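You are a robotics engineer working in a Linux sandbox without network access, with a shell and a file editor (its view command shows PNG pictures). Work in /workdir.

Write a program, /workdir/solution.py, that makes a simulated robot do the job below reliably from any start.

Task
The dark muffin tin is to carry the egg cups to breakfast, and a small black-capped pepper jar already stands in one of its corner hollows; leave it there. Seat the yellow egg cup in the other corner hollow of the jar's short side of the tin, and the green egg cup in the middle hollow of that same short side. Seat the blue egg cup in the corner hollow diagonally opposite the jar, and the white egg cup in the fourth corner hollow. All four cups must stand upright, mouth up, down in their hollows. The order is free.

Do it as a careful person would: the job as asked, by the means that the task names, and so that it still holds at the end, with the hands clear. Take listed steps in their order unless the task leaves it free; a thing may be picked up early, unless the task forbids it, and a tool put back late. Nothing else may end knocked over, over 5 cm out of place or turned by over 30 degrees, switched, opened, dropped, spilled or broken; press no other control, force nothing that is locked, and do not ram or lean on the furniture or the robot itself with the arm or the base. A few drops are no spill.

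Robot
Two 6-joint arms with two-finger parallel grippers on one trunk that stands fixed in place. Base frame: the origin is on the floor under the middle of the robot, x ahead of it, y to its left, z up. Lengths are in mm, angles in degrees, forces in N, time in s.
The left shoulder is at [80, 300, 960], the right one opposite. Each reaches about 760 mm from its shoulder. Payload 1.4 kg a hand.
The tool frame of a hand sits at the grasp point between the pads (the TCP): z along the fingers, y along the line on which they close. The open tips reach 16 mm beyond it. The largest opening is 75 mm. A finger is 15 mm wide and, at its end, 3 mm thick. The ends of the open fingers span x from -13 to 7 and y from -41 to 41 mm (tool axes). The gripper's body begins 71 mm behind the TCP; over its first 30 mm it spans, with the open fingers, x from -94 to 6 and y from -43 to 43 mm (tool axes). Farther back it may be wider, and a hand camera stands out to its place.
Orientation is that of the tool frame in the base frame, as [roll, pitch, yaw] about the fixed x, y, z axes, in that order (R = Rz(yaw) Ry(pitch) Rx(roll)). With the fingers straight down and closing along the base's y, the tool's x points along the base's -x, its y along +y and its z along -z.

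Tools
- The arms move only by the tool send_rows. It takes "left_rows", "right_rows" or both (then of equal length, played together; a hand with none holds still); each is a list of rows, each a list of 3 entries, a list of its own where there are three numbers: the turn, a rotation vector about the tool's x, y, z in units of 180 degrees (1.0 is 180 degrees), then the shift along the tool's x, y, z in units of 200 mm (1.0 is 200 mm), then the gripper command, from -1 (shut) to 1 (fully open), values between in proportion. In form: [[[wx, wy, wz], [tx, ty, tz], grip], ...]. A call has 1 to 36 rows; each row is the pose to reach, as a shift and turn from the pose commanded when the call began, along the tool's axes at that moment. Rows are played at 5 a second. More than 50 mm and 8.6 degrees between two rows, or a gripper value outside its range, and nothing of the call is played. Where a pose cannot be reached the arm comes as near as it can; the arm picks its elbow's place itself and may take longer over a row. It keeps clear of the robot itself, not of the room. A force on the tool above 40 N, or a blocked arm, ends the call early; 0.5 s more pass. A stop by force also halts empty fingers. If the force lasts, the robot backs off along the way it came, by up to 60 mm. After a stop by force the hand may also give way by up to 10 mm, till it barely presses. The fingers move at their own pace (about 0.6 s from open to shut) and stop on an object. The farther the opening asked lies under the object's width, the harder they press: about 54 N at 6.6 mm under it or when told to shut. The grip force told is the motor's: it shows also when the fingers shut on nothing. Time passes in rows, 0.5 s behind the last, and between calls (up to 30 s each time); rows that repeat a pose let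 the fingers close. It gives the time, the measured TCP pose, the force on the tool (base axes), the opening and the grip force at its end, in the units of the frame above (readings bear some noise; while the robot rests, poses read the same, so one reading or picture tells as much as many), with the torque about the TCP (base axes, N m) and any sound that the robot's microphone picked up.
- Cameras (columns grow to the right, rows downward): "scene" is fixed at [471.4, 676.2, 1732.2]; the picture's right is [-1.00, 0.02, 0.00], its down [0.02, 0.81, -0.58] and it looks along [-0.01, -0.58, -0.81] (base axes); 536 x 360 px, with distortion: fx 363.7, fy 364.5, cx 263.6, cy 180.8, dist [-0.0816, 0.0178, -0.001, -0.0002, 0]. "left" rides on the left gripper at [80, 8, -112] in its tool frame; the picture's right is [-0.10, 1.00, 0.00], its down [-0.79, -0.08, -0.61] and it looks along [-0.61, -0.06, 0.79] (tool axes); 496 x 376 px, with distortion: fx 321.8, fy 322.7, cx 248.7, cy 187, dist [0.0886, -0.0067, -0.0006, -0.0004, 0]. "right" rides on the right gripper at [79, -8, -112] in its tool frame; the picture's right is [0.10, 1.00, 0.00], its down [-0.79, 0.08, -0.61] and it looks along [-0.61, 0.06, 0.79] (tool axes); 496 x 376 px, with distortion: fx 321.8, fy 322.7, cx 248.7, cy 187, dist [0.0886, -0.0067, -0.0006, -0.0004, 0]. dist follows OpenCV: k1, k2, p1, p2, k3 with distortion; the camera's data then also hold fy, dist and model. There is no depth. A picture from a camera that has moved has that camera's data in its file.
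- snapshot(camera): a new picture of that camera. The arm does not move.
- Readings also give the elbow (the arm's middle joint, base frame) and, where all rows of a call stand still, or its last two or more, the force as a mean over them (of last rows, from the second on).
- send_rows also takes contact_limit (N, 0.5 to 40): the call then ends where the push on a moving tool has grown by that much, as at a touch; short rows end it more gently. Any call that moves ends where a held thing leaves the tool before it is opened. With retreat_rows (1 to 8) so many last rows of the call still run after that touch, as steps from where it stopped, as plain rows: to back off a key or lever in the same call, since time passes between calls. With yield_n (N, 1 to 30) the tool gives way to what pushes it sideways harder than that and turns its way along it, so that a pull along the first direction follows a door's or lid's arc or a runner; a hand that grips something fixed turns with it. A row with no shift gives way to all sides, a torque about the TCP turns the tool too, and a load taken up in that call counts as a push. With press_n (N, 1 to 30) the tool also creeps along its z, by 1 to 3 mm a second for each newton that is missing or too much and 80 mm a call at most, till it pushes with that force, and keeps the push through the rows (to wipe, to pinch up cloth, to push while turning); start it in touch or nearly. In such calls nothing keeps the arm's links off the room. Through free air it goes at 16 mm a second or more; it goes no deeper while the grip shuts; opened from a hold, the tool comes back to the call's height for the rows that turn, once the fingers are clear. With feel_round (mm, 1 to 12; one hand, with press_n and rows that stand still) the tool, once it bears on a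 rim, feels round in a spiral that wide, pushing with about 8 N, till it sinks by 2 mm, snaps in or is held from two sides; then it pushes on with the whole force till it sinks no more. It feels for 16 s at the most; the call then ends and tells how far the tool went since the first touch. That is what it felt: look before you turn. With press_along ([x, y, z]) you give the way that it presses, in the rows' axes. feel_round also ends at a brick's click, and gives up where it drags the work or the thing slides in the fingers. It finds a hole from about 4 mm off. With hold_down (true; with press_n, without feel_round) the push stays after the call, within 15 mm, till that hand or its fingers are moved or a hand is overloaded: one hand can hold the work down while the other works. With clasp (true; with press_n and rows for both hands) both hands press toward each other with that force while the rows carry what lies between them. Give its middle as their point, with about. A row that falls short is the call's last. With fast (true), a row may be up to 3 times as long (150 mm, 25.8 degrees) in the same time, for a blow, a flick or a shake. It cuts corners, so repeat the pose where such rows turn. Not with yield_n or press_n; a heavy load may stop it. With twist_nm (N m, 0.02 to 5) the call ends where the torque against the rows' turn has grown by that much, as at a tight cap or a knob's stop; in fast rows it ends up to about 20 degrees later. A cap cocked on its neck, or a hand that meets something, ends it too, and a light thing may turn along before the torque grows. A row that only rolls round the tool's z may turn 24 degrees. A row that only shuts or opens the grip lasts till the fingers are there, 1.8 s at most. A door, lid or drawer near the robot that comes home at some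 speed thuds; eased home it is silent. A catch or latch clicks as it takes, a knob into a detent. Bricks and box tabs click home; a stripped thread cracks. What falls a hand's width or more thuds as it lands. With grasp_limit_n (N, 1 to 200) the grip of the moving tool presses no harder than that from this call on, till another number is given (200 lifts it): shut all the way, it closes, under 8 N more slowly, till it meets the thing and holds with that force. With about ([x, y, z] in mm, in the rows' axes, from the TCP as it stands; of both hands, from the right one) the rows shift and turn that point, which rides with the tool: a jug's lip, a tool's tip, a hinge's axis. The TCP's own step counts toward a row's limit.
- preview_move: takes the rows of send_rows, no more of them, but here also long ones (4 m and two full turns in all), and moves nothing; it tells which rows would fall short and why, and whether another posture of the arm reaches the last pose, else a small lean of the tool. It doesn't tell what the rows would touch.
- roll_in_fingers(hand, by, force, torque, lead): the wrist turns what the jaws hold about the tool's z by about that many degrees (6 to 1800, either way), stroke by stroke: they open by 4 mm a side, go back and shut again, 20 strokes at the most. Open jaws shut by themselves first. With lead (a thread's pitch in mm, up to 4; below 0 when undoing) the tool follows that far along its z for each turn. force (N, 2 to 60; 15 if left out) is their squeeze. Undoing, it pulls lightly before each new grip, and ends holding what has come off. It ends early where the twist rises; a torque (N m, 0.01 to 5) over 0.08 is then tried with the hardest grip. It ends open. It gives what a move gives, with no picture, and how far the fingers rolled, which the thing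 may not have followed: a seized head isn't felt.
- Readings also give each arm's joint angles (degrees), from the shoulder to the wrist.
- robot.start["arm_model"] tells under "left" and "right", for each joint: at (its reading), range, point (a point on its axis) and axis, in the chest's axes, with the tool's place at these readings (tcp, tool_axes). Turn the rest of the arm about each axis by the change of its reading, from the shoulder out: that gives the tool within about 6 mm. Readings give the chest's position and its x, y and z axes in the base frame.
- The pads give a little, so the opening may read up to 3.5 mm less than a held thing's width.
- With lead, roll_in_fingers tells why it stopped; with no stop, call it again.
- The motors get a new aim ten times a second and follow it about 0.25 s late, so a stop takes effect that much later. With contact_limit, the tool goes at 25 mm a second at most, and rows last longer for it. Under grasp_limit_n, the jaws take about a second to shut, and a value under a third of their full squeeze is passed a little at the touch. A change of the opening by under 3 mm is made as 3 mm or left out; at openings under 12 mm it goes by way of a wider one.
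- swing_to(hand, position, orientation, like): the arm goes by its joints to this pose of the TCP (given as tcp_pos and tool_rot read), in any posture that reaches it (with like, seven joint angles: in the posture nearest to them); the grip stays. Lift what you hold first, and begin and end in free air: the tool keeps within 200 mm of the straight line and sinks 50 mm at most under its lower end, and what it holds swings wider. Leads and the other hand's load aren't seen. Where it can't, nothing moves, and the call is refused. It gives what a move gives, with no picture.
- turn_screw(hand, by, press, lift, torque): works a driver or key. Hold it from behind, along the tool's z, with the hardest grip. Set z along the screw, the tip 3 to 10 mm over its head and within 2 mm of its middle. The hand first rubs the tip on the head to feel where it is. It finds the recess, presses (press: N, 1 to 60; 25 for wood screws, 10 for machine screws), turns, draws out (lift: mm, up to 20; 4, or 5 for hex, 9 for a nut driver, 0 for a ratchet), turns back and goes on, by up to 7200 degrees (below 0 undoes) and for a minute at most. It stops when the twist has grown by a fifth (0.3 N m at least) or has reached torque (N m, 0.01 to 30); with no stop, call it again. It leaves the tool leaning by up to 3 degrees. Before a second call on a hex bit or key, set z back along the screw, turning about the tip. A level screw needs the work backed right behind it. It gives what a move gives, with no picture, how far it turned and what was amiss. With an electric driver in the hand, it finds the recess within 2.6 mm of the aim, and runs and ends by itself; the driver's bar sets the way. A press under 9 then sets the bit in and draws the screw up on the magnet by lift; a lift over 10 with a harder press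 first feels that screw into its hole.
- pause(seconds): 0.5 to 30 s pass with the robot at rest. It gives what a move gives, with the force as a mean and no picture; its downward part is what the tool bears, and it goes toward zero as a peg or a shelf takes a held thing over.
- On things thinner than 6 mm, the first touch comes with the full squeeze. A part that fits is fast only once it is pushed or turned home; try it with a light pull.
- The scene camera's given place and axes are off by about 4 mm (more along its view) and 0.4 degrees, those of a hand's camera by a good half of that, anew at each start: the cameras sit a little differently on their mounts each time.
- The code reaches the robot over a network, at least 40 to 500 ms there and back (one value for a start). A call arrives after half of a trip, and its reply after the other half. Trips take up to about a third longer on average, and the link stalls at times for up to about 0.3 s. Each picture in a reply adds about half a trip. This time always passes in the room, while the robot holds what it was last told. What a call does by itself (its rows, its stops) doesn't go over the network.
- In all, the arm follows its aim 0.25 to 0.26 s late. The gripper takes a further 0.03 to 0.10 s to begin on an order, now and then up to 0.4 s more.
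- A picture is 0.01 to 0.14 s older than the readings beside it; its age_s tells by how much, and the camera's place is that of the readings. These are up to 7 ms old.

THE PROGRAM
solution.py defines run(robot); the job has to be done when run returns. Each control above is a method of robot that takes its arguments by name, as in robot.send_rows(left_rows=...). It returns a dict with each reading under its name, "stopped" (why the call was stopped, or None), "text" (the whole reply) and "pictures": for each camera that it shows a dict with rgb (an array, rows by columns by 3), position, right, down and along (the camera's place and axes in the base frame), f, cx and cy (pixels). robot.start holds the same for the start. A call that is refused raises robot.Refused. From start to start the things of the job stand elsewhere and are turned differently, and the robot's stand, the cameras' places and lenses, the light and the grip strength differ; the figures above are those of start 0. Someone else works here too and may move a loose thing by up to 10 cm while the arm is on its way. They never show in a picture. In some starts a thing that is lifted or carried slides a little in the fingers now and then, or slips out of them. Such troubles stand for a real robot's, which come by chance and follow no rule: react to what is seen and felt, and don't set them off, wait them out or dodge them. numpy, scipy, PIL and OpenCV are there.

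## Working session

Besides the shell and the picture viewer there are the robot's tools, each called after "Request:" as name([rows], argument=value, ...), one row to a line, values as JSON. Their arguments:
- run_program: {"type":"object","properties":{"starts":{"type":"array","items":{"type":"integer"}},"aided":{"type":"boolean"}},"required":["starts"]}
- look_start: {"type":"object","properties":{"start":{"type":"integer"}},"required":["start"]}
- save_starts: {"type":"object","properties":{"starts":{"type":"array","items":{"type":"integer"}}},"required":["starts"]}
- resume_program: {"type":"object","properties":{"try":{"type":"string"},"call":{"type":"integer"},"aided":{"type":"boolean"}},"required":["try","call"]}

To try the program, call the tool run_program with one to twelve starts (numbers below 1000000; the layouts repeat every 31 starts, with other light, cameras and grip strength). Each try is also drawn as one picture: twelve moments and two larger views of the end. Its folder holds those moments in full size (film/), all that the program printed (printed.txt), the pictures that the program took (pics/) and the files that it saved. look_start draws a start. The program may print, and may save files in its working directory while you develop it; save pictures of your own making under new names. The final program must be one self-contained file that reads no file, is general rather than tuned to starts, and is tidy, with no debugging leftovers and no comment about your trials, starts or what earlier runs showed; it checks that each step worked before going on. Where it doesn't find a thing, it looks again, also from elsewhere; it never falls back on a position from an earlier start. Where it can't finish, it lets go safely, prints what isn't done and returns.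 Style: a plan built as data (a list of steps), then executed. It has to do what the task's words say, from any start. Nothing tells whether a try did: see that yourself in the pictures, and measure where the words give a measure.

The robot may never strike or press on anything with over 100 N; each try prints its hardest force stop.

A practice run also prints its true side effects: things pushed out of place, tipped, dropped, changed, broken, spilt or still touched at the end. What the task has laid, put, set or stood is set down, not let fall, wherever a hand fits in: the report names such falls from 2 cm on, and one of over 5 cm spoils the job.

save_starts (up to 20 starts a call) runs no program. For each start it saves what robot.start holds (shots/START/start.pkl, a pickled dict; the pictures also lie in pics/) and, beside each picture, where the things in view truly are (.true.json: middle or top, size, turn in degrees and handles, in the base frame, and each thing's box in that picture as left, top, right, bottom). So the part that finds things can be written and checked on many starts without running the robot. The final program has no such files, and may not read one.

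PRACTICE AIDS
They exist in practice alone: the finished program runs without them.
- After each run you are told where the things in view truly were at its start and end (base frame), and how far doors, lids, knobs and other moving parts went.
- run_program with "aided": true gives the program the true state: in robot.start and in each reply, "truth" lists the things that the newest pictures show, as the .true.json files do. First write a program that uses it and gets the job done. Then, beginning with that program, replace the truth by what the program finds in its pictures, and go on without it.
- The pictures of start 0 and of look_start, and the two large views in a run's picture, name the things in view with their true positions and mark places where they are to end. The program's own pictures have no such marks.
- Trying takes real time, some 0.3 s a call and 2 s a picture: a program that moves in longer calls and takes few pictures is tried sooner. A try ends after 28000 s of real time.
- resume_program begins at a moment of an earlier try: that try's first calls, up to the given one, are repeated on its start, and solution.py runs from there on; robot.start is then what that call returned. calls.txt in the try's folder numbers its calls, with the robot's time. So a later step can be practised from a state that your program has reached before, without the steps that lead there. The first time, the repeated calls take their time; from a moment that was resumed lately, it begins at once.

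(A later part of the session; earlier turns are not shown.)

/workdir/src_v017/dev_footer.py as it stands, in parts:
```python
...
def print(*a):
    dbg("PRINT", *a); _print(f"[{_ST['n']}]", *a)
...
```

Request:
run_program(starts=[332,333,334,335,336,337,338,339,340,341,342,343])

```text
start 332: the program ran to its end; ended at 151 s after 100 calls; force stops 0; side effects: none; picture: runs/021_start332/film.png
truly, at the start (base frame, mm): egg cup middle [502.0, -262.0, 917.0], turned -24.0 degrees; muffin tin top [643.0, -140.0, 899.0], turned -90.0 degrees; egg cup middle [621.0, 210.0, 917.0], turned 54.0 degrees; muffin tin top [560.0, 100.0, 899.0], turned -90.0 degrees; egg cup middle [436.0, 203.0, 917.0], turned -162.0 degrees; muffin tin top [477.0, 100.0, 899.0], turned -90.0 degrees; egg cup middle [602.0, -243.0, 917.0], turned -151.0 degrees; muffin tin top [477.0, -140.0, 899.0], turned -90.0 degrees; top utensil drawer middle [595.0, -405.0, 796.0], slid to 0.0 (shut 0.0, open 410.0); top cutlery drawer middle [595.0, 175.0, 796.0], slid to 0.0 (shut 0.0, open 410.0); muffin tin middle [560.0, -20.0, 911.0], turned -90.0 degrees; pepper jar middle [643.0, 100.0, 941.0], turned -90.0 degrees; kettle switch middle [703.0, -338.0, 933.0], turned to 0.0 degrees (shut 0.0, open 14.0); middle utensil drawer middle [570.0, -405.0, 588.0], slid to 0.0 (shut 0.0, open 410.0); middle cutlery drawer middle [570.0, 175.0, 588.0], slid to 0.0 (shut 0.0, open 410.0)
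truly, at the end (base frame, mm): egg cup middle [644.0, -141.0, 921.0], turned -14.0 degrees; muffin tin top [643.0, -140.0, 899.0], turned -90.0 degrees; egg cup middle [559.0, 98.0, 921.0], turned 43.0 degrees; muffin tin top [560.0, 100.0, 899.0], turned -90.0 degrees; egg cup middle [476.0, 100.0, 921.0], turned -172.0 degrees; muffin tin top [477.0, 100.0, 899.0], turned -90.0 degrees; egg cup middle [475.0, -140.0, 921.0], turned -136.0 degrees; muffin tin top [477.0, -140.0, 899.0], turned -90.0 degrees; thermometer button middle [466.0, -482.0, 917.0], slid to -0.0 (shut 0.0, open 5.0); probe thermometer middle [502.0, -581.0, 904.0], turned -160.0 degrees; cooker front left knob middle [380.0, -770.0, 857.0], turned to 180.0 degrees (shut 180.0, open 0.0)
truly, parts that move: top utensil drawer slides from 0 (shut) to 410 (open) mm: 0 at the start, 0 to 0 on the way, 0 at the end; top cutlery drawer slides from 0 (shut) to 410 (open) mm: 0 at the start, 0 to 0 on the way, 0 at the end; kettle switch turns from 0 (shut) to 14 (open) degrees: 0 at the start, 0 to 0 on the way, 0 at the end; middle utensil drawer slides from 0 (shut) to 410 (open) mm: 0 at the start, 0 to 0 on the way, 0 at the end; middle cutlery drawer slides from 0 (shut) to 410 (open) mm: 0 at the start, 0 to 0 on the way, 0 at the end; compost bucket handle turns from 0 (shut) to 170 (open) degrees: -0 at the start, -0 to -0 on the way, -0 at the end; kettle lid turns from 0 (shut) to 82 (open) degrees: -0 at the start, -0 to -0 on the way, -0 at the end; thermometer button slides from 0 (shut) to 5 (open) mm: -0 at the start, -0 to -0 on the way, -0 at the end
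All four cups are seated.

start 333: the program ran to its end; ended at 186 s after 105 calls; force stops 0; side effects: none; picture: runs/021_start333/film.png
truly, at the start (base frame, mm): egg cup middle [504.0, -261.0, 917.0], turned -134.0 degrees; muffin tin top [643.0, -140.0, 899.0], turned -90.0 degrees; egg cup middle [637.0, 194.0, 917.0], turned -82.0 degrees; muffin tin top [560.0, 100.0, 899.0], turned -90.0 degrees; egg cup middle [547.0, 215.0, 917.0], turned 49.0 degrees; muffin tin top [477.0, 100.0, 899.0], turned -90.0 degrees; egg cup middle [662.0, -254.0, 917.0], turned 163.0 degrees; muffin tin top [477.0, -140.0, 899.0], turned -90.0 degrees; probe thermometer middle [502.0, -581.0, 904.0], turned -160.0 degrees; top utensil drawer middle [595.0, -405.0, 796.0], slid to 0.0 (shut 0.0, open 410.0); top cutlery drawer middle [595.0, 175.0, 796.0], slid to 0.0 (shut 0.0, open 410.0); muffin tin middle [560.0, -20.0, 911.0], turned -90.0 degrees; pepper jar middle [643.0, 100.0, 941.0], turned -90.0 degrees; kettle switch middle [703.0, -338.0, 933.0], turned to 0.0 degrees (shut 0.0, open 14.0); middle utensil drawer middle [570.0, -405.0, 588.0], slid to 0.0 (shut 0.0, open 410.0); middle cutlery drawer middle [570.0, 175.0, 588.0], slid to 0.0 (shut 0.0, open 410.0)
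truly, at the end (base frame, mm): egg cup middle [645.0, -139.0, 921.0], turned -124.0 degrees; muffin tin top [643.0, -139.0, 899.0], turned -90.0 degrees; egg cup middle [558.0, 101.0, 921.0], turned -87.0 degrees; muffin tin top [559.0, 101.0, 899.0], turned -90.0 degrees; egg cup middle [475.0, 100.0, 921.0], turned 34.0 degrees; muffin tin top [476.0, 100.0, 899.0], turned -90.0 degrees; egg cup middle [475.0, -139.0, 921.0], turned 180.0 degrees; muffin tin top [476.0, -140.0, 899.0], turned -90.0 degrees; thermometer button middle [466.0, -482.0, 917.0], slid to -0.0 (shut 0.0, open 5.0); probe thermometer middle [502.0, -581.0, 904.0], turned -160.0 degrees; cooker front left knob middle [380.0, -770.0, 857.0], turned to 180.0 degrees (shut 180.0, open 0.0)
truly, parts that move: top utensil drawer slides from 0 (shut) to 410 (open) mm: 0 at the start, 0 to 0 on the way, 0 at the end; top cutlery drawer slides from 0 (shut) to 410 (open) mm: 0 at the start, 0 to 0 on the way, 0 at the end; kettle switch turns from 0 (shut) to 14 (open) degrees: 0 at the start, 0 to 0 on the way, 0 at the end; middle utensil drawer slides from 0 (shut) to 410 (open) mm: 0 at the start, 0 to 0 on the way, 0 at the end; middle cutlery drawer slides from 0 (shut) to 410 (open) mm: 0 at the start, 0 to 0 on the way, 0 at the end; cooker front left knob turns from 180 (shut) to 0 (open) degrees: 180 at the start, 180 to 180 on the way, 180 at the end; compost bucket handle turns from 0 (shut) to 170 (open) degrees: -0 at the start, -0 to -0 on the way, -0 at the end; kettle lid turns from 0 (shut) to 82 (open) degrees: -0 at the start, -0 to -0 on the way, -0 at the end
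All four cups are seated.

start 334: the program ran to its end; ended at 157 s after 101 calls; force stops 0; side effects: none; picture: runs/021_start334/film.png
truly, at the start (base frame, mm): egg cup middle [570.0, -325.0, 917.0], turned -30.0 degrees; muffin tin top [643.0, -190.0, 899.0], turned -90.0 degrees; egg cup middle [586.0, 168.0, 917.0], turned -100.0 degrees; muffin tin top [560.0, 50.0, 899.0], turned -90.0 degrees; egg cup middle [459.0, 152.0, 917.0], turned -155.0 degrees; muffin tin top [477.0, 50.0, 899.0], turned -90.0 degrees; egg cup middle [667.0, -309.0, 917.0], turned -100.0 degrees; muffin tin top [477.0, -190.0, 899.0], turned -90.0 degrees; top utensil drawer middle [595.0, -455.0, 796.0], slid to 0.0 (shut 0.0, open 410.0); muffin tin middle [560.0, -70.0, 911.0], turned -90.0 degrees; top cutlery drawer middle [595.0, 125.0, 796.0], slid to 0.0 (shut 0.0, open 410.0); kettle switch middle [703.0, -388.0, 933.0], turned to 0.0 degrees (shut 0.0, open 14.0); pepper jar middle [643.0, 50.0, 941.0], turned -90.0 degrees; middle utensil drawer middle [570.0, -455.0, 588.0], slid to 0.0 (shut 0.0, open 410.0); middle cutlery drawer middle [570.0, 125.0, 588.0], slid to 0.0 (shut 0.0, open 410.0)
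truly, at the end (base frame, mm): egg cup middle [642.0, -190.0, 921.0], turned -21.0 degrees; muffin tin top [644.0, -190.0, 899.0], turned -90.0 degrees; egg cup middle [559.0, 48.0, 921.0], turned -110.0 degrees; muffin tin top [560.0, 50.0, 899.0], turned -90.0 degrees; egg cup middle [475.0, 49.0, 921.0], turned -165.0 degrees; muffin tin top [476.0, 49.0, 899.0], turned -90.0 degrees; egg cup middle [475.0, -191.0, 921.0], turned -85.0 degrees; muffin tin top [477.0, -191.0, 899.0], turned -90.0 degrees; thermometer button middle [466.0, -532.0, 917.0], slid to -0.0 (shut 0.0, open 5.0); probe thermometer middle [502.0, -631.0, 904.0], turned -160.0 degrees; cooker front left knob middle [380.0, -820.0, 857.0], turned to 180.0 degrees (shut 180.0, open 0.0)
truly, parts that move: top utensil drawer slides from 0 (shut) to 410 (open) mm: 0 at the start, 0 to 0 on the way, 0 at the end; top cutlery drawer slides from 0 (shut) to 410 (open) mm: 0 at the start, 0 to 0 on the way, 0 at the end; kettle switch turns from 0 (shut) to 14 (open) degrees: 0 at the start, 0 to 0 on the way, 0 at the end; middle utensil drawer slides from 0 (shut) to 410 (open) mm: 0 at the start, 0 to 0 on the way, 0 at the end; middle cutlery drawer slides from 0 (shut) to 410 (open) mm: 0 at the start, 0 to 0 on the way, 0 at the end; compost bucket handle turns from 0 (shut) to 170 (open) degrees: -0 at the start, -0 to -0 on the way, -0 at the end; kettle lid turns from 0 (shut) to 82 (open) degrees: -0 at the start, -0 to -0 on the way, -0 at the end; thermometer button slides from 0 (shut) to 5 (open) mm: -0 at the start, -0 to -0 on the way, -0 at the end
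All four cups are seated.

start 335: the program ran to its end; ended at 233 s after 119 calls; force stops 0; side effects: none; picture: runs/021_start335/film.png
truly, at the start (base frame, mm): egg cup middle [507.0, -202.0, 917.0], turned 91.0 degrees; muffin tin top [643.0, -90.0, 899.0], turned -90.0 degrees; egg cup middle [596.0, 270.0, 917.0], turned 176.0 degrees; muffin tin top [560.0, 150.0, 899.0], turned -90.0 degrees; egg cup middle [522.0, 272.0, 917.0], turned -148.0 degrees; muffin tin top [477.0, 150.0, 899.0], turned -90.0 degrees; egg cup middle [620.0, -188.0, 917.0], turned -49.0 degrees; muffin tin top [477.0, -90.0, 899.0], turned -90.0 degrees; thermometer button middle [466.0, -432.0, 917.0], slid to -0.0 (shut 0.0, open 5.0); probe thermometer middle [502.0, -531.0, 904.0], turned -160.0 degrees; top utensil drawer middle [595.0, -355.0, 796.0], slid to 0.0 (shut 0.0, open 410.0); top cutlery drawer middle [595.0, 225.0, 796.0], slid to 0.0 (shut 0.0, open 410.0); muffin tin middle [560.0, 30.0, 911.0], turned -90.0 degrees; pepper jar middle [643.0, 150.0, 941.0], turned -90.0 degrees; middle utensil drawer middle [570.0, -355.0, 588.0], slid to 0.0 (shut 0.0, open 410.0); kettle switch middle [703.0, -288.0, 933.0], turned to 0.0 degrees (shut 0.0, open 14.0)
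truly, at the end (base frame, mm): egg cup middle [645.0, -88.0, 921.0], turned 97.0 degrees; muffin tin top [643.0, -90.0, 899.0], turned -90.0 degrees; egg cup middle [558.0, 150.0, 921.0], turned 166.0 degrees; muffin tin top [560.0, 150.0, 899.0], turned -90.0 degrees; egg cup middle [476.0, 150.0, 921.0], turned -158.0 degrees; muffin tin top [476.0, 150.0, 899.0], turned -90.0 degrees; egg cup middle [475.0, -92.0, 921.0], turned -35.0 degrees; muffin tin top [477.0, -90.0, 899.0], turned -90.0 degrees; thermometer button middle [466.0, -432.0, 917.0], slid to -0.0 (shut 0.0, open 5.0); probe thermometer middle [502.0, -531.0, 904.0], turned -160.0 degrees; cooker front left knob middle [380.0, -720.0, 857.0], turned to 180.0 degrees (shut 180.0, open 0.0); cooker back left knob middle [380.0, -824.0, 857.0], turned to 180.0 degrees (shut 180.0, open 0.0)
truly, parts that move: thermometer button slides from 0 (shut) to 5 (open) mm: -0 at the start, -0 to -0 on the way, -0 at the end; top utensil drawer slides from 0 (shut) to 410 (open) mm: 0 at the start, 0 to 0 on the way, 0 at the end; top cutlery drawer slides from 0 (shut) to 410 (open) mm: 0 at the start, 0 to 0 on the way, 0 at the end; middle utensil drawer slides from 0 (shut) to 410 (open) mm: 0 at the start, 0 to 0 on the way, 0 at the end; kettle switch turns from 0 (shut) to 14 (open) degrees: 0 at the start, 0 to 0 on the way, 0 at the end; middle cutlery drawer slides from 0 (shut) to 410 (open) mm: 0 at the start, 0 to 0 on the way, 0 at the end; compost bucket handle turns from 0 (shut) to 170 (open) degrees: -0 at the start, -0 to -0 on the way, -0 at the end; kettle lid turns from 0 (shut) to 82 (open) degrees: -0 at the start, -0 to -0 on the way, -0 at the end
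seat the blue cup: the right arm stopped in row 5 (right hand): the held thing left the tool; the commanded pose is now the measured one
All four cups are seated.

start 336: the program ran to its end; ended at 176 s after 101 calls; force stops 0; side effects: none; picture: runs/021_start336/film.png
truly, at the start (base frame, mm): egg cup middle [443.0, -253.0, 917.0], turned -166.0 degrees; muffin tin top [643.0, -140.0, 899.0], turned -90.0 degrees; egg cup middle [601.0, 213.0, 917.0], turned 128.0 degrees; muffin tin top [560.0, 100.0, 899.0], turned -90.0 degrees; egg cup middle [519.0, 236.0, 917.0], turned 26.0 degrees; muffin tin top [477.0, 100.0, 899.0], turned -90.0 degrees; egg cup middle [568.0, -266.0, 917.0], turned -77.0 degrees; muffin tin top [477.0, -140.0, 899.0], turned -90.0 degrees; probe thermometer middle [502.0, -581.0, 904.0], turned -160.0 degrees; top utensil drawer middle [595.0, -405.0, 796.0], slid to 0.0 (shut 0.0, open 410.0); top cutlery drawer middle [595.0, 175.0, 796.0], slid to 0.0 (shut 0.0, open 410.0); muffin tin middle [560.0, -20.0, 911.0], turned -90.0 degrees; pepper jar middle [643.0, 100.0, 941.0], turned -90.0 degrees; kettle switch middle [703.0, -338.0, 933.0], turned to 0.0 degrees (shut 0.0, open 14.0); middle utensil drawer middle [570.0, -405.0, 588.0], slid to 0.0 (shut 0.0, open 410.0); middle cutlery drawer middle [570.0, 175.0, 588.0], slid to 0.0 (shut 0.0, open 410.0)
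truly, at the end (base frame, mm): egg cup middle [645.0, -139.0, 921.0], turned -156.0 degrees; muffin tin top [643.0, -140.0, 899.0], turned -90.0 degrees; egg cup middle [560.0, 99.0, 921.0], turned 115.0 degrees; muffin tin top [560.0, 100.0, 899.0], turned -90.0 degrees; egg cup middle [476.0, 101.0, 921.0], turned 11.0 degrees; muffin tin top [477.0, 100.0, 899.0], turned -90.0 degrees; egg cup middle [476.0, -139.0, 921.0], turned -60.0 degrees; muffin tin top [476.0, -140.0, 899.0], turned -90.0 degrees; thermometer button middle [466.0, -482.0, 917.0], slid to -0.0 (shut 0.0, open 5.0); probe thermometer middle [502.0, -581.0, 904.0], turned -160.0 degrees; cooker front left knob middle [380.0, -770.0, 857.0], turned to 180.0 degrees (shut 180.0, open 0.0)
truly, parts that move: top utensil drawer slides from 0 (shut) to 410 (open) mm: 0 at the start, 0 to 0 on the way, 0 at the end; top cutlery drawer slides from 0 (shut) to 410 (open) mm: 0 at the start, 0 to 0 on the way, 0 at the end; kettle switch turns from 0 (shut) to 14 (open) degrees: 0 at the start, 0 to 0 on the way, 0 at the end; middle utensil drawer slides from 0 (shut) to 410 (open) mm: 0 at the start, 0 to 0 on the way, 0 at the end; middle cutlery drawer slides from 0 (shut) to 410 (open) mm: 0 at the start, 0 to 0 on the way, 0 at the end; cooker front left knob turns from 180 (shut) to 0 (open) degrees: 180 at the start, 180 to 180 on the way, 180 at the end; thermometer button slides from 0 (shut) to 5 (open) mm: -0 at the start, -0 to -0 on the way, -0 at the end; kettle lid turns from 0 (shut) to 82 (open) degrees: -0 at the start, -0 to -0 on the way, -0 at the end
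All four cups are seated.

start 337: the program ran to its end; ended at 180 s after 111 calls; force stops 0; side effects: none; picture: runs/021_start337/film.png
truly, at the start (base frame, mm): egg cup middle [443.0, -249.0, 917.0], turned 126.0 degrees; muffin tin top [643.0, -140.0, 899.0], turned -90.0 degrees; egg cup middle [607.0, 215.0, 917.0], turned 22.0 degrees; muffin tin top [560.0, 100.0, 899.0], turned -90.0 degrees; egg cup middle [527.0, 222.0, 917.0], turned -177.0 degrees; muffin tin top [477.0, 100.0, 899.0], turned -90.0 degrees; egg cup middle [652.0, -245.0, 917.0], turned 121.0 degrees; muffin tin top [477.0, -140.0, 899.0], turned -90.0 degrees; probe thermometer middle [502.0, -581.0, 904.0], turned -160.0 degrees; top utensil drawer middle [595.0, -405.0, 796.0], slid to 0.0 (shut 0.0, open 410.0); top cutlery drawer middle [595.0, 175.0, 796.0], slid to 0.0 (shut 0.0, open 410.0); muffin tin middle [560.0, -20.0, 911.0], turned -90.0 degrees; pepper jar middle [643.0, 100.0, 941.0], turned -90.0 degrees; kettle switch middle [703.0, -338.0, 933.0], turned to 0.0 degrees (shut 0.0, open 14.0); middle utensil drawer middle [570.0, -405.0, 588.0], slid to 0.0 (shut 0.0, open 410.0); middle cutlery drawer middle [570.0, 175.0, 588.0], slid to 0.0 (shut 0.0, open 410.0)
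truly, at the end (base frame, mm): egg cup middle [646.0, -140.0, 921.0], turned 132.0 degrees; muffin tin top [643.0, -140.0, 899.0], turned -90.0 degrees; egg cup middle [558.0, 99.0, 921.0], turned 12.0 degrees; muffin tin top [560.0, 100.0, 899.0], turned -90.0 degrees; egg cup middle [475.0, 101.0, 921.0], turned 169.0 degrees; muffin tin top [477.0, 100.0, 899.0], turned -90.0 degrees; egg cup middle [475.0, -139.0, 921.0], turned 136.0 degrees; muffin tin top [477.0, -140.0, 899.0], turned -90.0 degrees; thermometer button middle [466.0, -482.0, 917.0], slid to -0.0 (shut 0.0, open 5.0); probe thermometer middle [502.0, -581.0, 904.0], turned -160.0 degrees; cooker front left knob middle [380.0, -770.0, 857.0], turned to 180.0 degrees (shut 180.0, open 0.0)
truly, parts that move: top utensil drawer slides from 0 (shut) to 410 (open) mm: 0 at the start, 0 to 0 on the way, 0 at the end; top cutlery drawer slides from 0 (shut) to 410 (open) mm: 0 at the start, 0 to 0 on the way, 0 at the end; kettle switch turns from 0 (shut) to 14 (open) degrees: 0 at the start, 0 to 0 on the way, 0 at the end; middle utensil drawer slides from 0 (shut) to 410 (open) mm: 0 at the start, 0 to 0 on the way, 0 at the end; middle cutlery drawer slides from 0 (shut) to 410 (open) mm: 0 at the start, 0 to 0 on the way, 0 at the end; cooker front left knob turns from 180 (shut) to 0 (open) degrees: 180 at the start, 180 to 180 on the way, 180 at the end; compost bucket handle turns from 0 (shut) to 170 (open) degrees: -0 at the start, -0 to -0 on the way, -0 at the end; kettle lid turns from 0 (shut) to 82 (open) degrees: -0 at the start, -0 to -0 on the way, -0 at the end
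seat the blue cup: the right hand is held up
All four cups are seated.

start 338: the program ran to its end; ended at 175 s after 102 calls; force stops 0; side effects: none; picture: runs/021_start338/film.png
truly, at the start (base frame, mm): egg cup middle [486.0, -258.0, 917.0], turned -101.0 degrees; muffin tin top [643.0, -140.0, 899.0], turned -90.0 degrees; egg cup middle [587.0, 212.0, 917.0], turned -100.0 degrees; muffin tin top [560.0, 100.0, 899.0], turned -90.0 degrees; egg cup middle [515.0, 228.0, 917.0], turned -143.0 degrees; muffin tin top [477.0, 100.0, 899.0], turned -90.0 degrees; egg cup middle [672.0, -246.0, 917.0], turned 108.0 degrees; muffin tin top [477.0, -140.0, 899.0], turned -90.0 degrees; top utensil drawer middle [595.0, -405.0, 796.0], slid to 0.0 (shut 0.0, open 410.0); top cutlery drawer middle [595.0, 175.0, 796.0], slid to 0.0 (shut 0.0, open 410.0); muffin tin middle [560.0, -20.0, 911.0], turned -90.0 degrees; pepper jar middle [643.0, 100.0, 941.0], turned -90.0 degrees; kettle switch middle [703.0, -338.0, 933.0], turned to 0.0 degrees (shut 0.0, open 14.0); middle utensil drawer middle [570.0, -405.0, 588.0], slid to 0.0 (shut 0.0, open 410.0); middle cutlery drawer middle [570.0, 175.0, 588.0], slid to 0.0 (shut 0.0, open 410.0)
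truly, at the end (base frame, mm): egg cup middle [645.0, -139.0, 921.0], turned -92.0 degrees; muffin tin top [643.0, -140.0, 899.0], turned -90.0 degrees; egg cup middle [559.0, 100.0, 921.0], turned -110.0 degrees; muffin tin top [560.0, 100.0, 899.0], turned -90.0 degrees; egg cup middle [476.0, 101.0, 921.0], turned -149.0 degrees; muffin tin top [477.0, 100.0, 899.0], turned -90.0 degrees; egg cup middle [477.0, -139.0, 921.0], turned 124.0 degrees; muffin tin top [476.0, -140.0, 899.0], turned -90.0 degrees; thermometer button middle [466.0, -482.0, 917.0], slid to -0.0 (shut 0.0, open 5.0); probe thermometer middle [502.0, -581.0, 904.0], turned -160.0 degrees; cooker front left knob middle [380.0, -770.0, 857.0], turned to 180.0 degrees (shut 180.0, open 0.0)
truly, parts that move: top utensil drawer slides from 0 (shut) to 410 (open) mm: 0 at the start, 0 to 0 on the way, 0 at the end; top cutlery drawer slides from 0 (shut) to 410 (open) mm: 0 at the start, 0 to 0 on the way, 0 at the end; kettle switch turns from 0 (shut) to 14 (open) degrees: 0 at the start, 0 to 0 on the way, 0 at the end; middle utensil drawer slides from 0 (shut) to 410 (open) mm: 0 at the start, 0 to 0 on the way, 0 at the end; middle cutlery drawer slides from 0 (shut) to 410 (open) mm: 0 at the start, 0 to 0 on the way, 0 at the end; kettle lid turns from 0 (shut) to 82 (open) degrees: -0 at the start, -0 to -0 on the way, -0 at the end; thermometer button slides from 0 (shut) to 5 (open) mm: -0 at the start, -0 to -0 on the way, -0 at the end; cooker front left knob turns from 180 (shut) to 0 (open) degrees: 180 at the start, 180 to 180 on the way, 180 at the end
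All four cups are seated.

start 339: the program ran to its end; ended at 171 s after 104 calls; force stops 0; side effects: none; picture: runs/021_start339/film.png
truly, at the start (base frame, mm): egg cup middle [524.0, -275.0, 917.0], turned 24.0 degrees; muffin tin top [643.0, -140.0, 899.0], turned -90.0 degrees; egg cup middle [639.0, 217.0, 917.0], turned 122.0 degrees; muffin tin top [560.0, 100.0, 899.0], turned -90.0 degrees; egg cup middle [505.0, 205.0, 917.0], turned 35.0 degrees; muffin tin top [477.0, 100.0, 899.0], turned -90.0 degrees; egg cup middle [600.0, -262.0, 917.0], turned 80.0 degrees; muffin tin top [477.0, -140.0, 899.0], turned -90.0 degrees; probe thermometer middle [502.0, -581.0, 904.0], turned -160.0 degrees; top utensil drawer middle [595.0, -405.0, 796.0], slid to 0.0 (shut 0.0, open 410.0); top cutlery drawer middle [595.0, 175.0, 796.0], slid to 0.0 (shut 0.0, open 410.0); muffin tin middle [560.0, -20.0, 911.0], turned -90.0 degrees; pepper jar middle [643.0, 100.0, 941.0], turned -90.0 degrees; kettle switch middle [703.0, -338.0, 933.0], turned to 0.0 degrees (shut 0.0, open 14.0); middle utensil drawer middle [570.0, -405.0, 588.0], slid to 0.0 (shut 0.0, open 410.0); middle cutlery drawer middle [570.0, 175.0, 588.0], slid to 0.0 (shut 0.0, open 410.0)
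truly, at the end (base frame, mm): egg cup middle [646.0, -140.0, 921.0], turned 41.0 degrees; muffin tin top [644.0, -140.0, 899.0], turned -90.0 degrees; egg cup middle [559.0, 100.0, 921.0], turned 111.0 degrees; muffin tin top [560.0, 100.0, 899.0], turned -90.0 degrees; egg cup middle [475.0, 98.0, 921.0], turned 20.0 degrees; muffin tin top [476.0, 99.0, 899.0], turned -90.0 degrees; egg cup middle [477.0, -141.0, 921.0], turned 94.0 degrees; muffin tin top [477.0, -141.0, 899.0], turned -90.0 degrees; thermometer button middle [466.0, -482.0, 917.0], slid to -0.0 (shut 0.0, open 5.0); probe thermometer middle [502.0, -581.0, 904.0], turned -160.0 degrees; cooker front left knob middle [380.0, -770.0, 857.0], turned to 180.0 degrees (shut 180.0, open 0.0)
truly, parts that move: top utensil drawer slides from 0 (shut) to 410 (open) mm: 0 at the start, 0 to 0 on the way, 0 at the end; top cutlery drawer slides from 0 (shut) to 410 (open) mm: 0 at the start, 0 to 0 on the way, 0 at the end; kettle switch turns from 0 (shut) to 14 (open) degrees: 0 at the start, 0 to 0 on the way, 0 at the end; middle utensil drawer slides from 0 (shut) to 410 (open) mm: 0 at the start, 0 to 0 on the way, 0 at the end; middle cutlery drawer slides from 0 (shut) to 410 (open) mm: 0 at the start, 0 to 0 on the way, 0 at the end; cooker front left knob turns from 180 (shut) to 0 (open) degrees: 180 at the start, 180 to 180 on the way, 180 at the end; compost bucket handle turns from 0 (shut) to 170 (open) degrees: -0 at the start, -0 to -0 on the way, -0 at the end; kettle lid turns from 0 (shut) to 82 (open) degrees: -0 at the start, -0 to -0 on the way, -0 at the end
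seat the white cup: the white cup is out of sight
All four cups are seated.

start 340: the program ran to its end; ended at 164 s after 101 calls; force stops 0; side effects: none; picture: runs/021_start340/film.png
truly, at the start (base frame, mm): egg cup middle [437.0, -215.0, 917.0], turned 167.0 degrees; muffin tin top [593.0, -90.0, 899.0], turned -90.0 degrees; egg cup middle [598.0, 275.0, 917.0], turned 84.0 degrees; muffin tin top [510.0, 150.0, 899.0], turned -90.0 degrees; egg cup middle [413.0, 271.0, 917.0], turned -127.0 degrees; muffin tin top [427.0, 150.0, 899.0], turned -90.0 degrees; egg cup middle [502.0, -190.0, 917.0], turned 7.0 degrees; muffin tin top [427.0, -90.0, 899.0], turned -90.0 degrees; thermometer button middle [416.0, -432.0, 917.0], slid to -0.0 (shut 0.0, open 5.0); probe thermometer middle [452.0, -531.0, 904.0], turned -160.0 degrees; top utensil drawer middle [545.0, -355.0, 796.0], slid to 0.0 (shut 0.0, open 410.0); top cutlery drawer middle [545.0, 225.0, 796.0], slid to 0.0 (shut 0.0, open 410.0); middle utensil drawer middle [520.0, -355.0, 588.0], slid to 0.0 (shut 0.0, open 410.0); kettle switch middle [653.0, -288.0, 933.0], turned to 0.0 degrees (shut 0.0, open 14.0); pepper jar middle [593.0, 150.0, 941.0], turned -90.0 degrees; middle cutlery drawer middle [520.0, 225.0, 588.0], slid to 0.0 (shut 0.0, open 410.0)
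truly, at the end (base frame, mm): egg cup middle [595.0, -89.0, 921.0], turned 173.0 degrees; muffin tin top [593.0, -90.0, 899.0], turned -90.0 degrees; egg cup middle [509.0, 149.0, 921.0], turned 64.0 degrees; muffin tin top [510.0, 150.0, 899.0], turned -90.0 degrees; egg cup middle [426.0, 150.0, 921.0], turned -146.0 degrees; muffin tin top [427.0, 150.0, 899.0], turned -90.0 degrees; egg cup middle [425.0, -90.0, 921.0], turned 17.0 degrees; muffin tin top [427.0, -90.0, 899.0], turned -90.0 degrees; thermometer button middle [416.0, -432.0, 917.0], slid to -0.0 (shut 0.0, open 5.0); probe thermometer middle [452.0, -531.0, 904.0], turned -160.0 degrees; cooker front left knob middle [330.0, -720.0, 857.0], turned to 180.0 degrees (shut 180.0, open 0.0); cooker back left knob middle [330.0, -824.0, 857.0], turned to 180.0 degrees (shut 180.0, open 0.0)
truly, parts that move: thermometer button slides from 0 (shut) to 5 (open) mm: -0 at the start, -0 to -0 on the way, -0 at the end; top utensil drawer slides from 0 (shut) to 410 (open) mm: 0 at the start, 0 to 0 on the way, 0 at the end; top cutlery drawer slides from 0 (shut) to 410 (open) mm: 0 at the start, 0 to 0 on the way, 0 at the end; middle utensil drawer slides from 0 (shut) to 410 (open) mm: 0 at the start, 0 to 0 on the way, 0 at the end; kettle switch turns from 0 (shut) to 14 (open) degrees: 0 at the start, 0 to 0 on the way, 0 at the end; middle cutlery drawer slides from 0 (shut) to 410 (open) mm: 0 at the start, 0 to 0 on the way, 0 at the end; compost bucket handle turns from 0 (shut) to 170 (open) degrees: -0 at the start, -0 to -0 on the way, -0 at the end; kettle lid turns from 0 (shut) to 82 (open) degrees: -0 at the start, -0 to -0 on the way, -0 at the end
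All four cups are seated.

start 341: the program ran to its end; ended at 171 s after 110 calls; force stops 0; side effects: none; picture: runs/021_start341/film.png
truly, at the start (base frame, mm): egg cup middle [503.0, -50.0, 917.0], turned -158.0 degrees; muffin tin top [643.0, 60.0, 899.0], turned -90.0 degrees; egg cup middle [693.0, 395.0, 917.0], turned -11.0 degrees; muffin tin top [560.0, 300.0, 899.0], turned -90.0 degrees; egg cup middle [520.0, 430.0, 917.0], turned -79.0 degrees; muffin tin top [477.0, 300.0, 899.0], turned -90.0 degrees; egg cup middle [630.0, -43.0, 917.0], turned -53.0 degrees; muffin tin top [477.0, 60.0, 899.0], turned -90.0 degrees; thermometer button middle [466.0, -282.0, 917.0], slid to -0.0 (shut 0.0, open 5.0); probe thermometer middle [502.0, -381.0, 904.0], turned -160.0 degrees; muffin tin middle [560.0, 180.0, 911.0], turned -90.0 degrees; top cutlery drawer middle [595.0, 375.0, 796.0], slid to 0.0 (shut 0.0, open 410.0); top utensil drawer middle [595.0, -205.0, 796.0], slid to 0.0 (shut 0.0, open 410.0); pepper jar middle [643.0, 300.0, 941.0], turned -90.0 degrees; middle cutlery drawer middle [570.0, 375.0, 588.0], slid to 0.0 (shut 0.0, open 410.0); middle utensil drawer middle [570.0, -205.0, 588.0], slid to 0.0 (shut 0.0, open 410.0)
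truly, at the end (base frame, mm): egg cup middle [646.0, 61.0, 921.0], turned -138.0 degrees; muffin tin top [644.0, 59.0, 899.0], turned -90.0 degrees; egg cup middle [560.0, 297.0, 921.0], turned -13.0 degrees; muffin tin top [560.0, 299.0, 899.0], turned -90.0 degrees; egg cup middle [476.0, 298.0, 921.0], turned -94.0 degrees; muffin tin top [477.0, 299.0, 899.0], turned -90.0 degrees; egg cup middle [479.0, 58.0, 921.0], turned -37.0 degrees; muffin tin top [477.0, 59.0, 899.0], turned -90.0 degrees; cooker front left knob middle [380.0, -570.0, 857.0], turned to 180.0 degrees (shut 180.0, open 0.0); cooker back left knob middle [380.0, -674.0, 857.0], turned to 180.0 degrees (shut 180.0, open 0.0); probe thermometer middle [502.0, -381.0, 904.0], turned -160.0 degrees; thermometer button middle [466.0, -282.0, 917.0], slid to -0.0 (shut 0.0, open 5.0); cooker back right knob middle [380.0, -777.0, 857.0], turned to 180.0 degrees (shut 180.0, open 0.0)
truly, parts that move: thermometer button slides from 0 (shut) to 5 (open) mm: -0 at the start, -0 to -0 on the way, -0 at the end; top cutlery drawer slides from 0 (shut) to 410 (open) mm: 0 at the start, 0 to 0 on the way, 0 at the end; top utensil drawer slides from 0 (shut) to 410 (open) mm: 0 at the start, 0 to 0 on the way, 0 at the end; middle cutlery drawer slides from 0 (shut) to 410 (open) mm: 0 at the start, 0 to 0 on the way, 0 at the end; middle utensil drawer slides from 0 (shut) to 410 (open) mm: 0 at the start, 0 to 0 on the way, 0 at the end; kettle switch turns from 0 (shut) to 14 (open) degrees: 0 at the start, 0 to 0 on the way, 0 at the end; compost bucket handle turns from 0 (shut) to 170 (open) degrees: -0 at the start, -0 to -0 on the way, -0 at the end; kettle lid turns from 0 (shut) to 82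 (open) degrees: -0 at the start, -0 to -0 on the way, -0 at the end
All four cups are seated.

start 342: the program ran to its end; ended at 204 s after 115 calls; force stops 0; side effects: none; picture: runs/021_start342/film.png
truly, at the start (base frame, mm): egg cup middle [501.0, -209.0, 917.0], turned -56.0 degrees; muffin tin top [593.0, -90.0, 899.0], turned -90.0 degrees; egg cup middle [610.0, 239.0, 917.0], turned 178.0 degrees; muffin tin top [510.0, 150.0, 899.0], turned -90.0 degrees; egg cup middle [477.0, 264.0, 917.0], turned -18.0 degrees; muffin tin top [427.0, 150.0, 899.0], turned -90.0 degrees; egg cup middle [583.0, -204.0, 917.0], turned -179.0 degrees; muffin tin top [427.0, -90.0, 899.0], turned -90.0 degrees; thermometer button middle [416.0, -432.0, 917.0], slid to -0.0 (shut 0.0, open 5.0); probe thermometer middle [452.0, -531.0, 904.0], turned -160.0 degrees; top utensil drawer middle [545.0, -355.0, 796.0], slid to 0.0 (shut 0.0, open 410.0); top cutlery drawer middle [545.0, 225.0, 796.0], slid to 0.0 (shut 0.0, open 410.0); muffin tin middle [510.0, 30.0, 911.0], turned -90.0 degrees; pepper jar middle [593.0, 150.0, 941.0], turned -90.0 degrees; kettle switch middle [653.0, -288.0, 933.0], turned to 0.0 degrees (shut 0.0, open 14.0); middle utensil drawer middle [520.0, -355.0, 588.0], slid to 0.0 (shut 0.0, open 410.0)
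truly, at the end (base frame, mm): egg cup middle [598.0, -88.0, 921.0], turned -43.0 degrees; muffin tin top [596.0, -89.0, 899.0], turned -89.0 degrees; egg cup middle [509.0, 148.0, 921.0], turned 166.0 degrees; muffin tin top [510.0, 150.0, 899.0], turned -89.0 degrees; egg cup middle [426.0, 149.0, 921.0], turned -32.0 degrees; muffin tin top [426.0, 149.0, 899.0], turned -89.0 degrees; egg cup middle [430.0, -91.0, 921.0], turned -157.0 degrees; muffin tin top [430.0, -91.0, 899.0], turned -89.0 degrees; thermometer button middle [416.0, -432.0, 917.0], slid to -0.0 (shut 0.0, open 5.0); probe thermometer middle [452.0, -531.0, 904.0], turned -160.0 degrees; cooker front left knob middle [330.0, -720.0, 857.0], turned to 180.0 degrees (shut 180.0, open 0.0); cooker back left knob middle [330.0, -824.0, 857.0], turned to 180.0 degrees (shut 180.0, open 0.0); top utensil drawer middle [545.0, -355.0, 796.0], slid to 0.0 (shut 0.0, open 410.0)
truly, parts that move: thermometer button slides from 0 (shut) to 5 (open) mm: -0 at the start, -0 to -0 on the way, -0 at the end; top utensil drawer slides from 0 (shut) to 410 (open) mm: 0 at the start, 0 to 0 on the way, 0 at the end; top cutlery drawer slides from 0 (shut) to 410 (open) mm: 0 at the start, 0 to 0 on the way, 0 at the end; kettle switch turns from 0 (shut) to 14 (open) degrees: 0 at the start, 0 to 0 on the way, 0 at the end; middle utensil drawer slides from 0 (shut) to 410 (open) mm: 0 at the start, 0 to 0 on the way, 0 at the end; middle cutlery drawer slides from 0 (shut) to 410 (open) mm: 0 at the start, 0 to 0 on the way, 0 at the end; kettle lid turns from 0 (shut) to 82 (open) degrees: -0 at the start, -0 to -0 on the way, -0 at the end; cooker front left knob turns from 180 (shut) to 0 (open) degrees: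 180 at the start, 180 to 180 on the way, 180 at the end
All four cups are seated.

start 343: the program ran to its end; ended at 147 s after 99 calls; force stops 0; side effects: none; picture: runs/021_start343/film.png
truly, at the start (base frame, mm): egg cup middle [403.0, -306.0, 917.0], turned -15.0 degrees; muffin tin top [593.0, -190.0, 899.0], turned -90.0 degrees; egg cup middle [572.0, 169.0, 917.0], turned -39.0 degrees; muffin tin top [510.0, 50.0, 899.0], turned -90.0 degrees; egg cup middle [464.0, 147.0, 917.0], turned -2.0 degrees; muffin tin top [427.0, 50.0, 899.0], turned -90.0 degrees; egg cup middle [613.0, -305.0, 917.0], turned -54.0 degrees; muffin tin top [427.0, -190.0, 899.0], turned -90.0 degrees; thermometer button middle [416.0, -532.0, 917.0], slid to -0.0 (shut 0.0, open 5.0); probe thermometer middle [452.0, -631.0, 904.0], turned -160.0 degrees; top cutlery drawer middle [545.0, 125.0, 796.0], slid to 0.0 (shut 0.0, open 410.0); top utensil drawer middle [545.0, -455.0, 796.0], slid to 0.0 (shut 0.0, open 410.0); pepper jar middle [593.0, 50.0, 941.0], turned -90.0 degrees; cooker front left knob middle [330.0, -820.0, 857.0], turned to 180.0 degrees (shut 180.0, open 0.0); kettle switch middle [653.0, -388.0, 933.0], turned to 0.0 degrees (shut 0.0, open 14.0); muffin tin middle [510.0, -70.0, 911.0], turned -90.0 degrees
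truly, at the end (base frame, mm): egg cup middle [595.0, -189.0, 921.0], turned -4.0 degrees; muffin tin top [593.0, -190.0, 899.0], turned -90.0 degrees; egg cup middle [508.0, 50.0, 921.0], turned -55.0 degrees; muffin tin top [509.0, 50.0, 899.0], turned -90.0 degrees; egg cup middle [425.0, 48.0, 921.0], turned -17.0 degrees; muffin tin top [426.0, 49.0, 899.0], turned -90.0 degrees; egg cup middle [429.0, -190.0, 921.0], turned -41.0 degrees; muffin tin top [427.0, -191.0, 899.0], turned -90.0 degrees; thermometer button middle [416.0, -532.0, 917.0], slid to -0.0 (shut 0.0, open 5.0); probe thermometer middle [452.0, -631.0, 904.0], turned -160.0 degrees; cooker front left knob middle [330.0, -820.0, 857.0], turned to 180.0 degrees (shut 180.0, open 0.0); top utensil drawer middle [545.0, -455.0, 796.0], slid to 0.0 (shut 0.0, open 410.0)
truly, parts that move: thermometer button slides from 0 (shut) to 5 (open) mm: -0 at the start, -0 to -0 on the way, -0 at the end; top cutlery drawer slides from 0 (shut) to 410 (open) mm: 0 at the start, 0 to 0 on the way, 0 at the end; top utensil drawer slides from 0 (shut) to 410 (open) mm: 0 at the start, 0 to 0 on the way, 0 at the end; cooker front left knob turns from 180 (shut) to 0 (open) degrees: 180 at the start, 180 to 180 on the way, 180 at the end; kettle switch turns from 0 (shut) to 14 (open) degrees: 0 at the start, 0 to 0 on the way, 0 at the end; middle cutlery drawer slides from 0 (shut) to 410 (open) mm: 0 at the start, 0 to 0 on the way, 0 at the end; kettle lid turns from 0 (shut) to 82 (open) degrees: -0 at the start, -0 to -0 on the way, -0 at the end
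All four cups are seated.
```

```bash
cd /workdir && cp solution.py solution_v021.py && rm -rf src_v021 && cp -r src src_v021 && cat ends.py && python ends.py 021 && python -c "
import cv2; print(cv2.imread('view/ends.png').shape)"; ls runs/021_start335; cat pics2.py
```

```text
import sys, glob, numpy as np, cv2
from PIL import Image, ImageDraw
run=sys.argv[1]
tiles=[]
for d in sorted(glob.glob(f'runs/{run}_start*')):
    f=sorted(glob.glob(d+'/film/*.png'))[-1]
    im=Image.open(f).convert('RGB'); a=np.asarray(im).astype(float)
    hsv=cv2.cvtColor(np.asarray(im),cv2.COLOR_RGB2HSV)
    print(d, im.size)
    W,H=im.size
    box=(int(W*0.22),int(H*0.36),int(W*0.68),int(H*0.98))
    t=im.crop(box); t=t.resize((480,int(480*t.size[1]/t.size[0])),Image.LANCZOS)
    t=Image.fromarray((255*(np.asarray(t)/255.)**0.75).astype(np.uint8))
    ImageDraw.Draw(t).text((4,4),d.split('start')[1],fill=(255,0,255))
    tiles.append(t)
w,h=tiles[0].size
cols=4
M=Image.new('RGB',(w*cols,h*((len(tiles)+cols-1)//cols)))
for i,t in enumerate(tiles): M.paste(t,(w*(i%cols),h*(i//cols)))
M.save('view/ends.png')
runs/021_start332 (640, 400)
runs/021_start333 (640, 400)
runs/021_start334 (640, 400)
runs/021_start335 (640, 400)
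runs/021_start336 (640, 400)
runs/021_start337 (640, 400)
runs/021_start338 (640, 400)
runs/021_start339 (640, 400)
runs/021_start340 (640, 400)
runs/021_start341 (640, 400)
runs/021_start342 (640, 400)
runs/021_start343 (640, 400)
(1209, 1920, 3)
calls.txt
film
film.png
pics
printed.txt
solution.py
# pics2.py RUN first last cols scale : pictures of a run by their file numbers
import sys,glob,cv2,numpy as np,os
run,a,b=sys.argv[1],int(sys.argv[2]),int(sys.argv[3]); cols=int(sys.argv[4]) if len(sys.argv)>4 else 4; sc=float(sys.argv[5]) if len(sys.argv)>5 else .8
ims=[]
for f in sorted(glob.glob(f'runs/{run}/pics/*.png')):
    n,cam=os.path.basename(f)[:-4].split('_')
    if a<=int(n)<=b:
        im=cv2.imread(f)
        if cam!='scene': im=im[::-1,::-1]
        im=cv2.resize(np.ascontiguousarray(im),(int(496*sc),int(376*sc)),interpolation=cv2.INTER_AREA if sc<1 else cv2.INTER_CUBIC)
        cv2.putText(im,f'{n} {cam}',(5,20),0,.6,(0,255,255),2); ims.append(im)
cols=min(cols,len(ims))
while len(ims)%cols: ims.append(ims[0]*0)
cv2.imwrite('/workdir/view/s.png',np.vstack([np.hstack(ims[i:i+cols]) for i in range(0,len(ims),cols)]))
```

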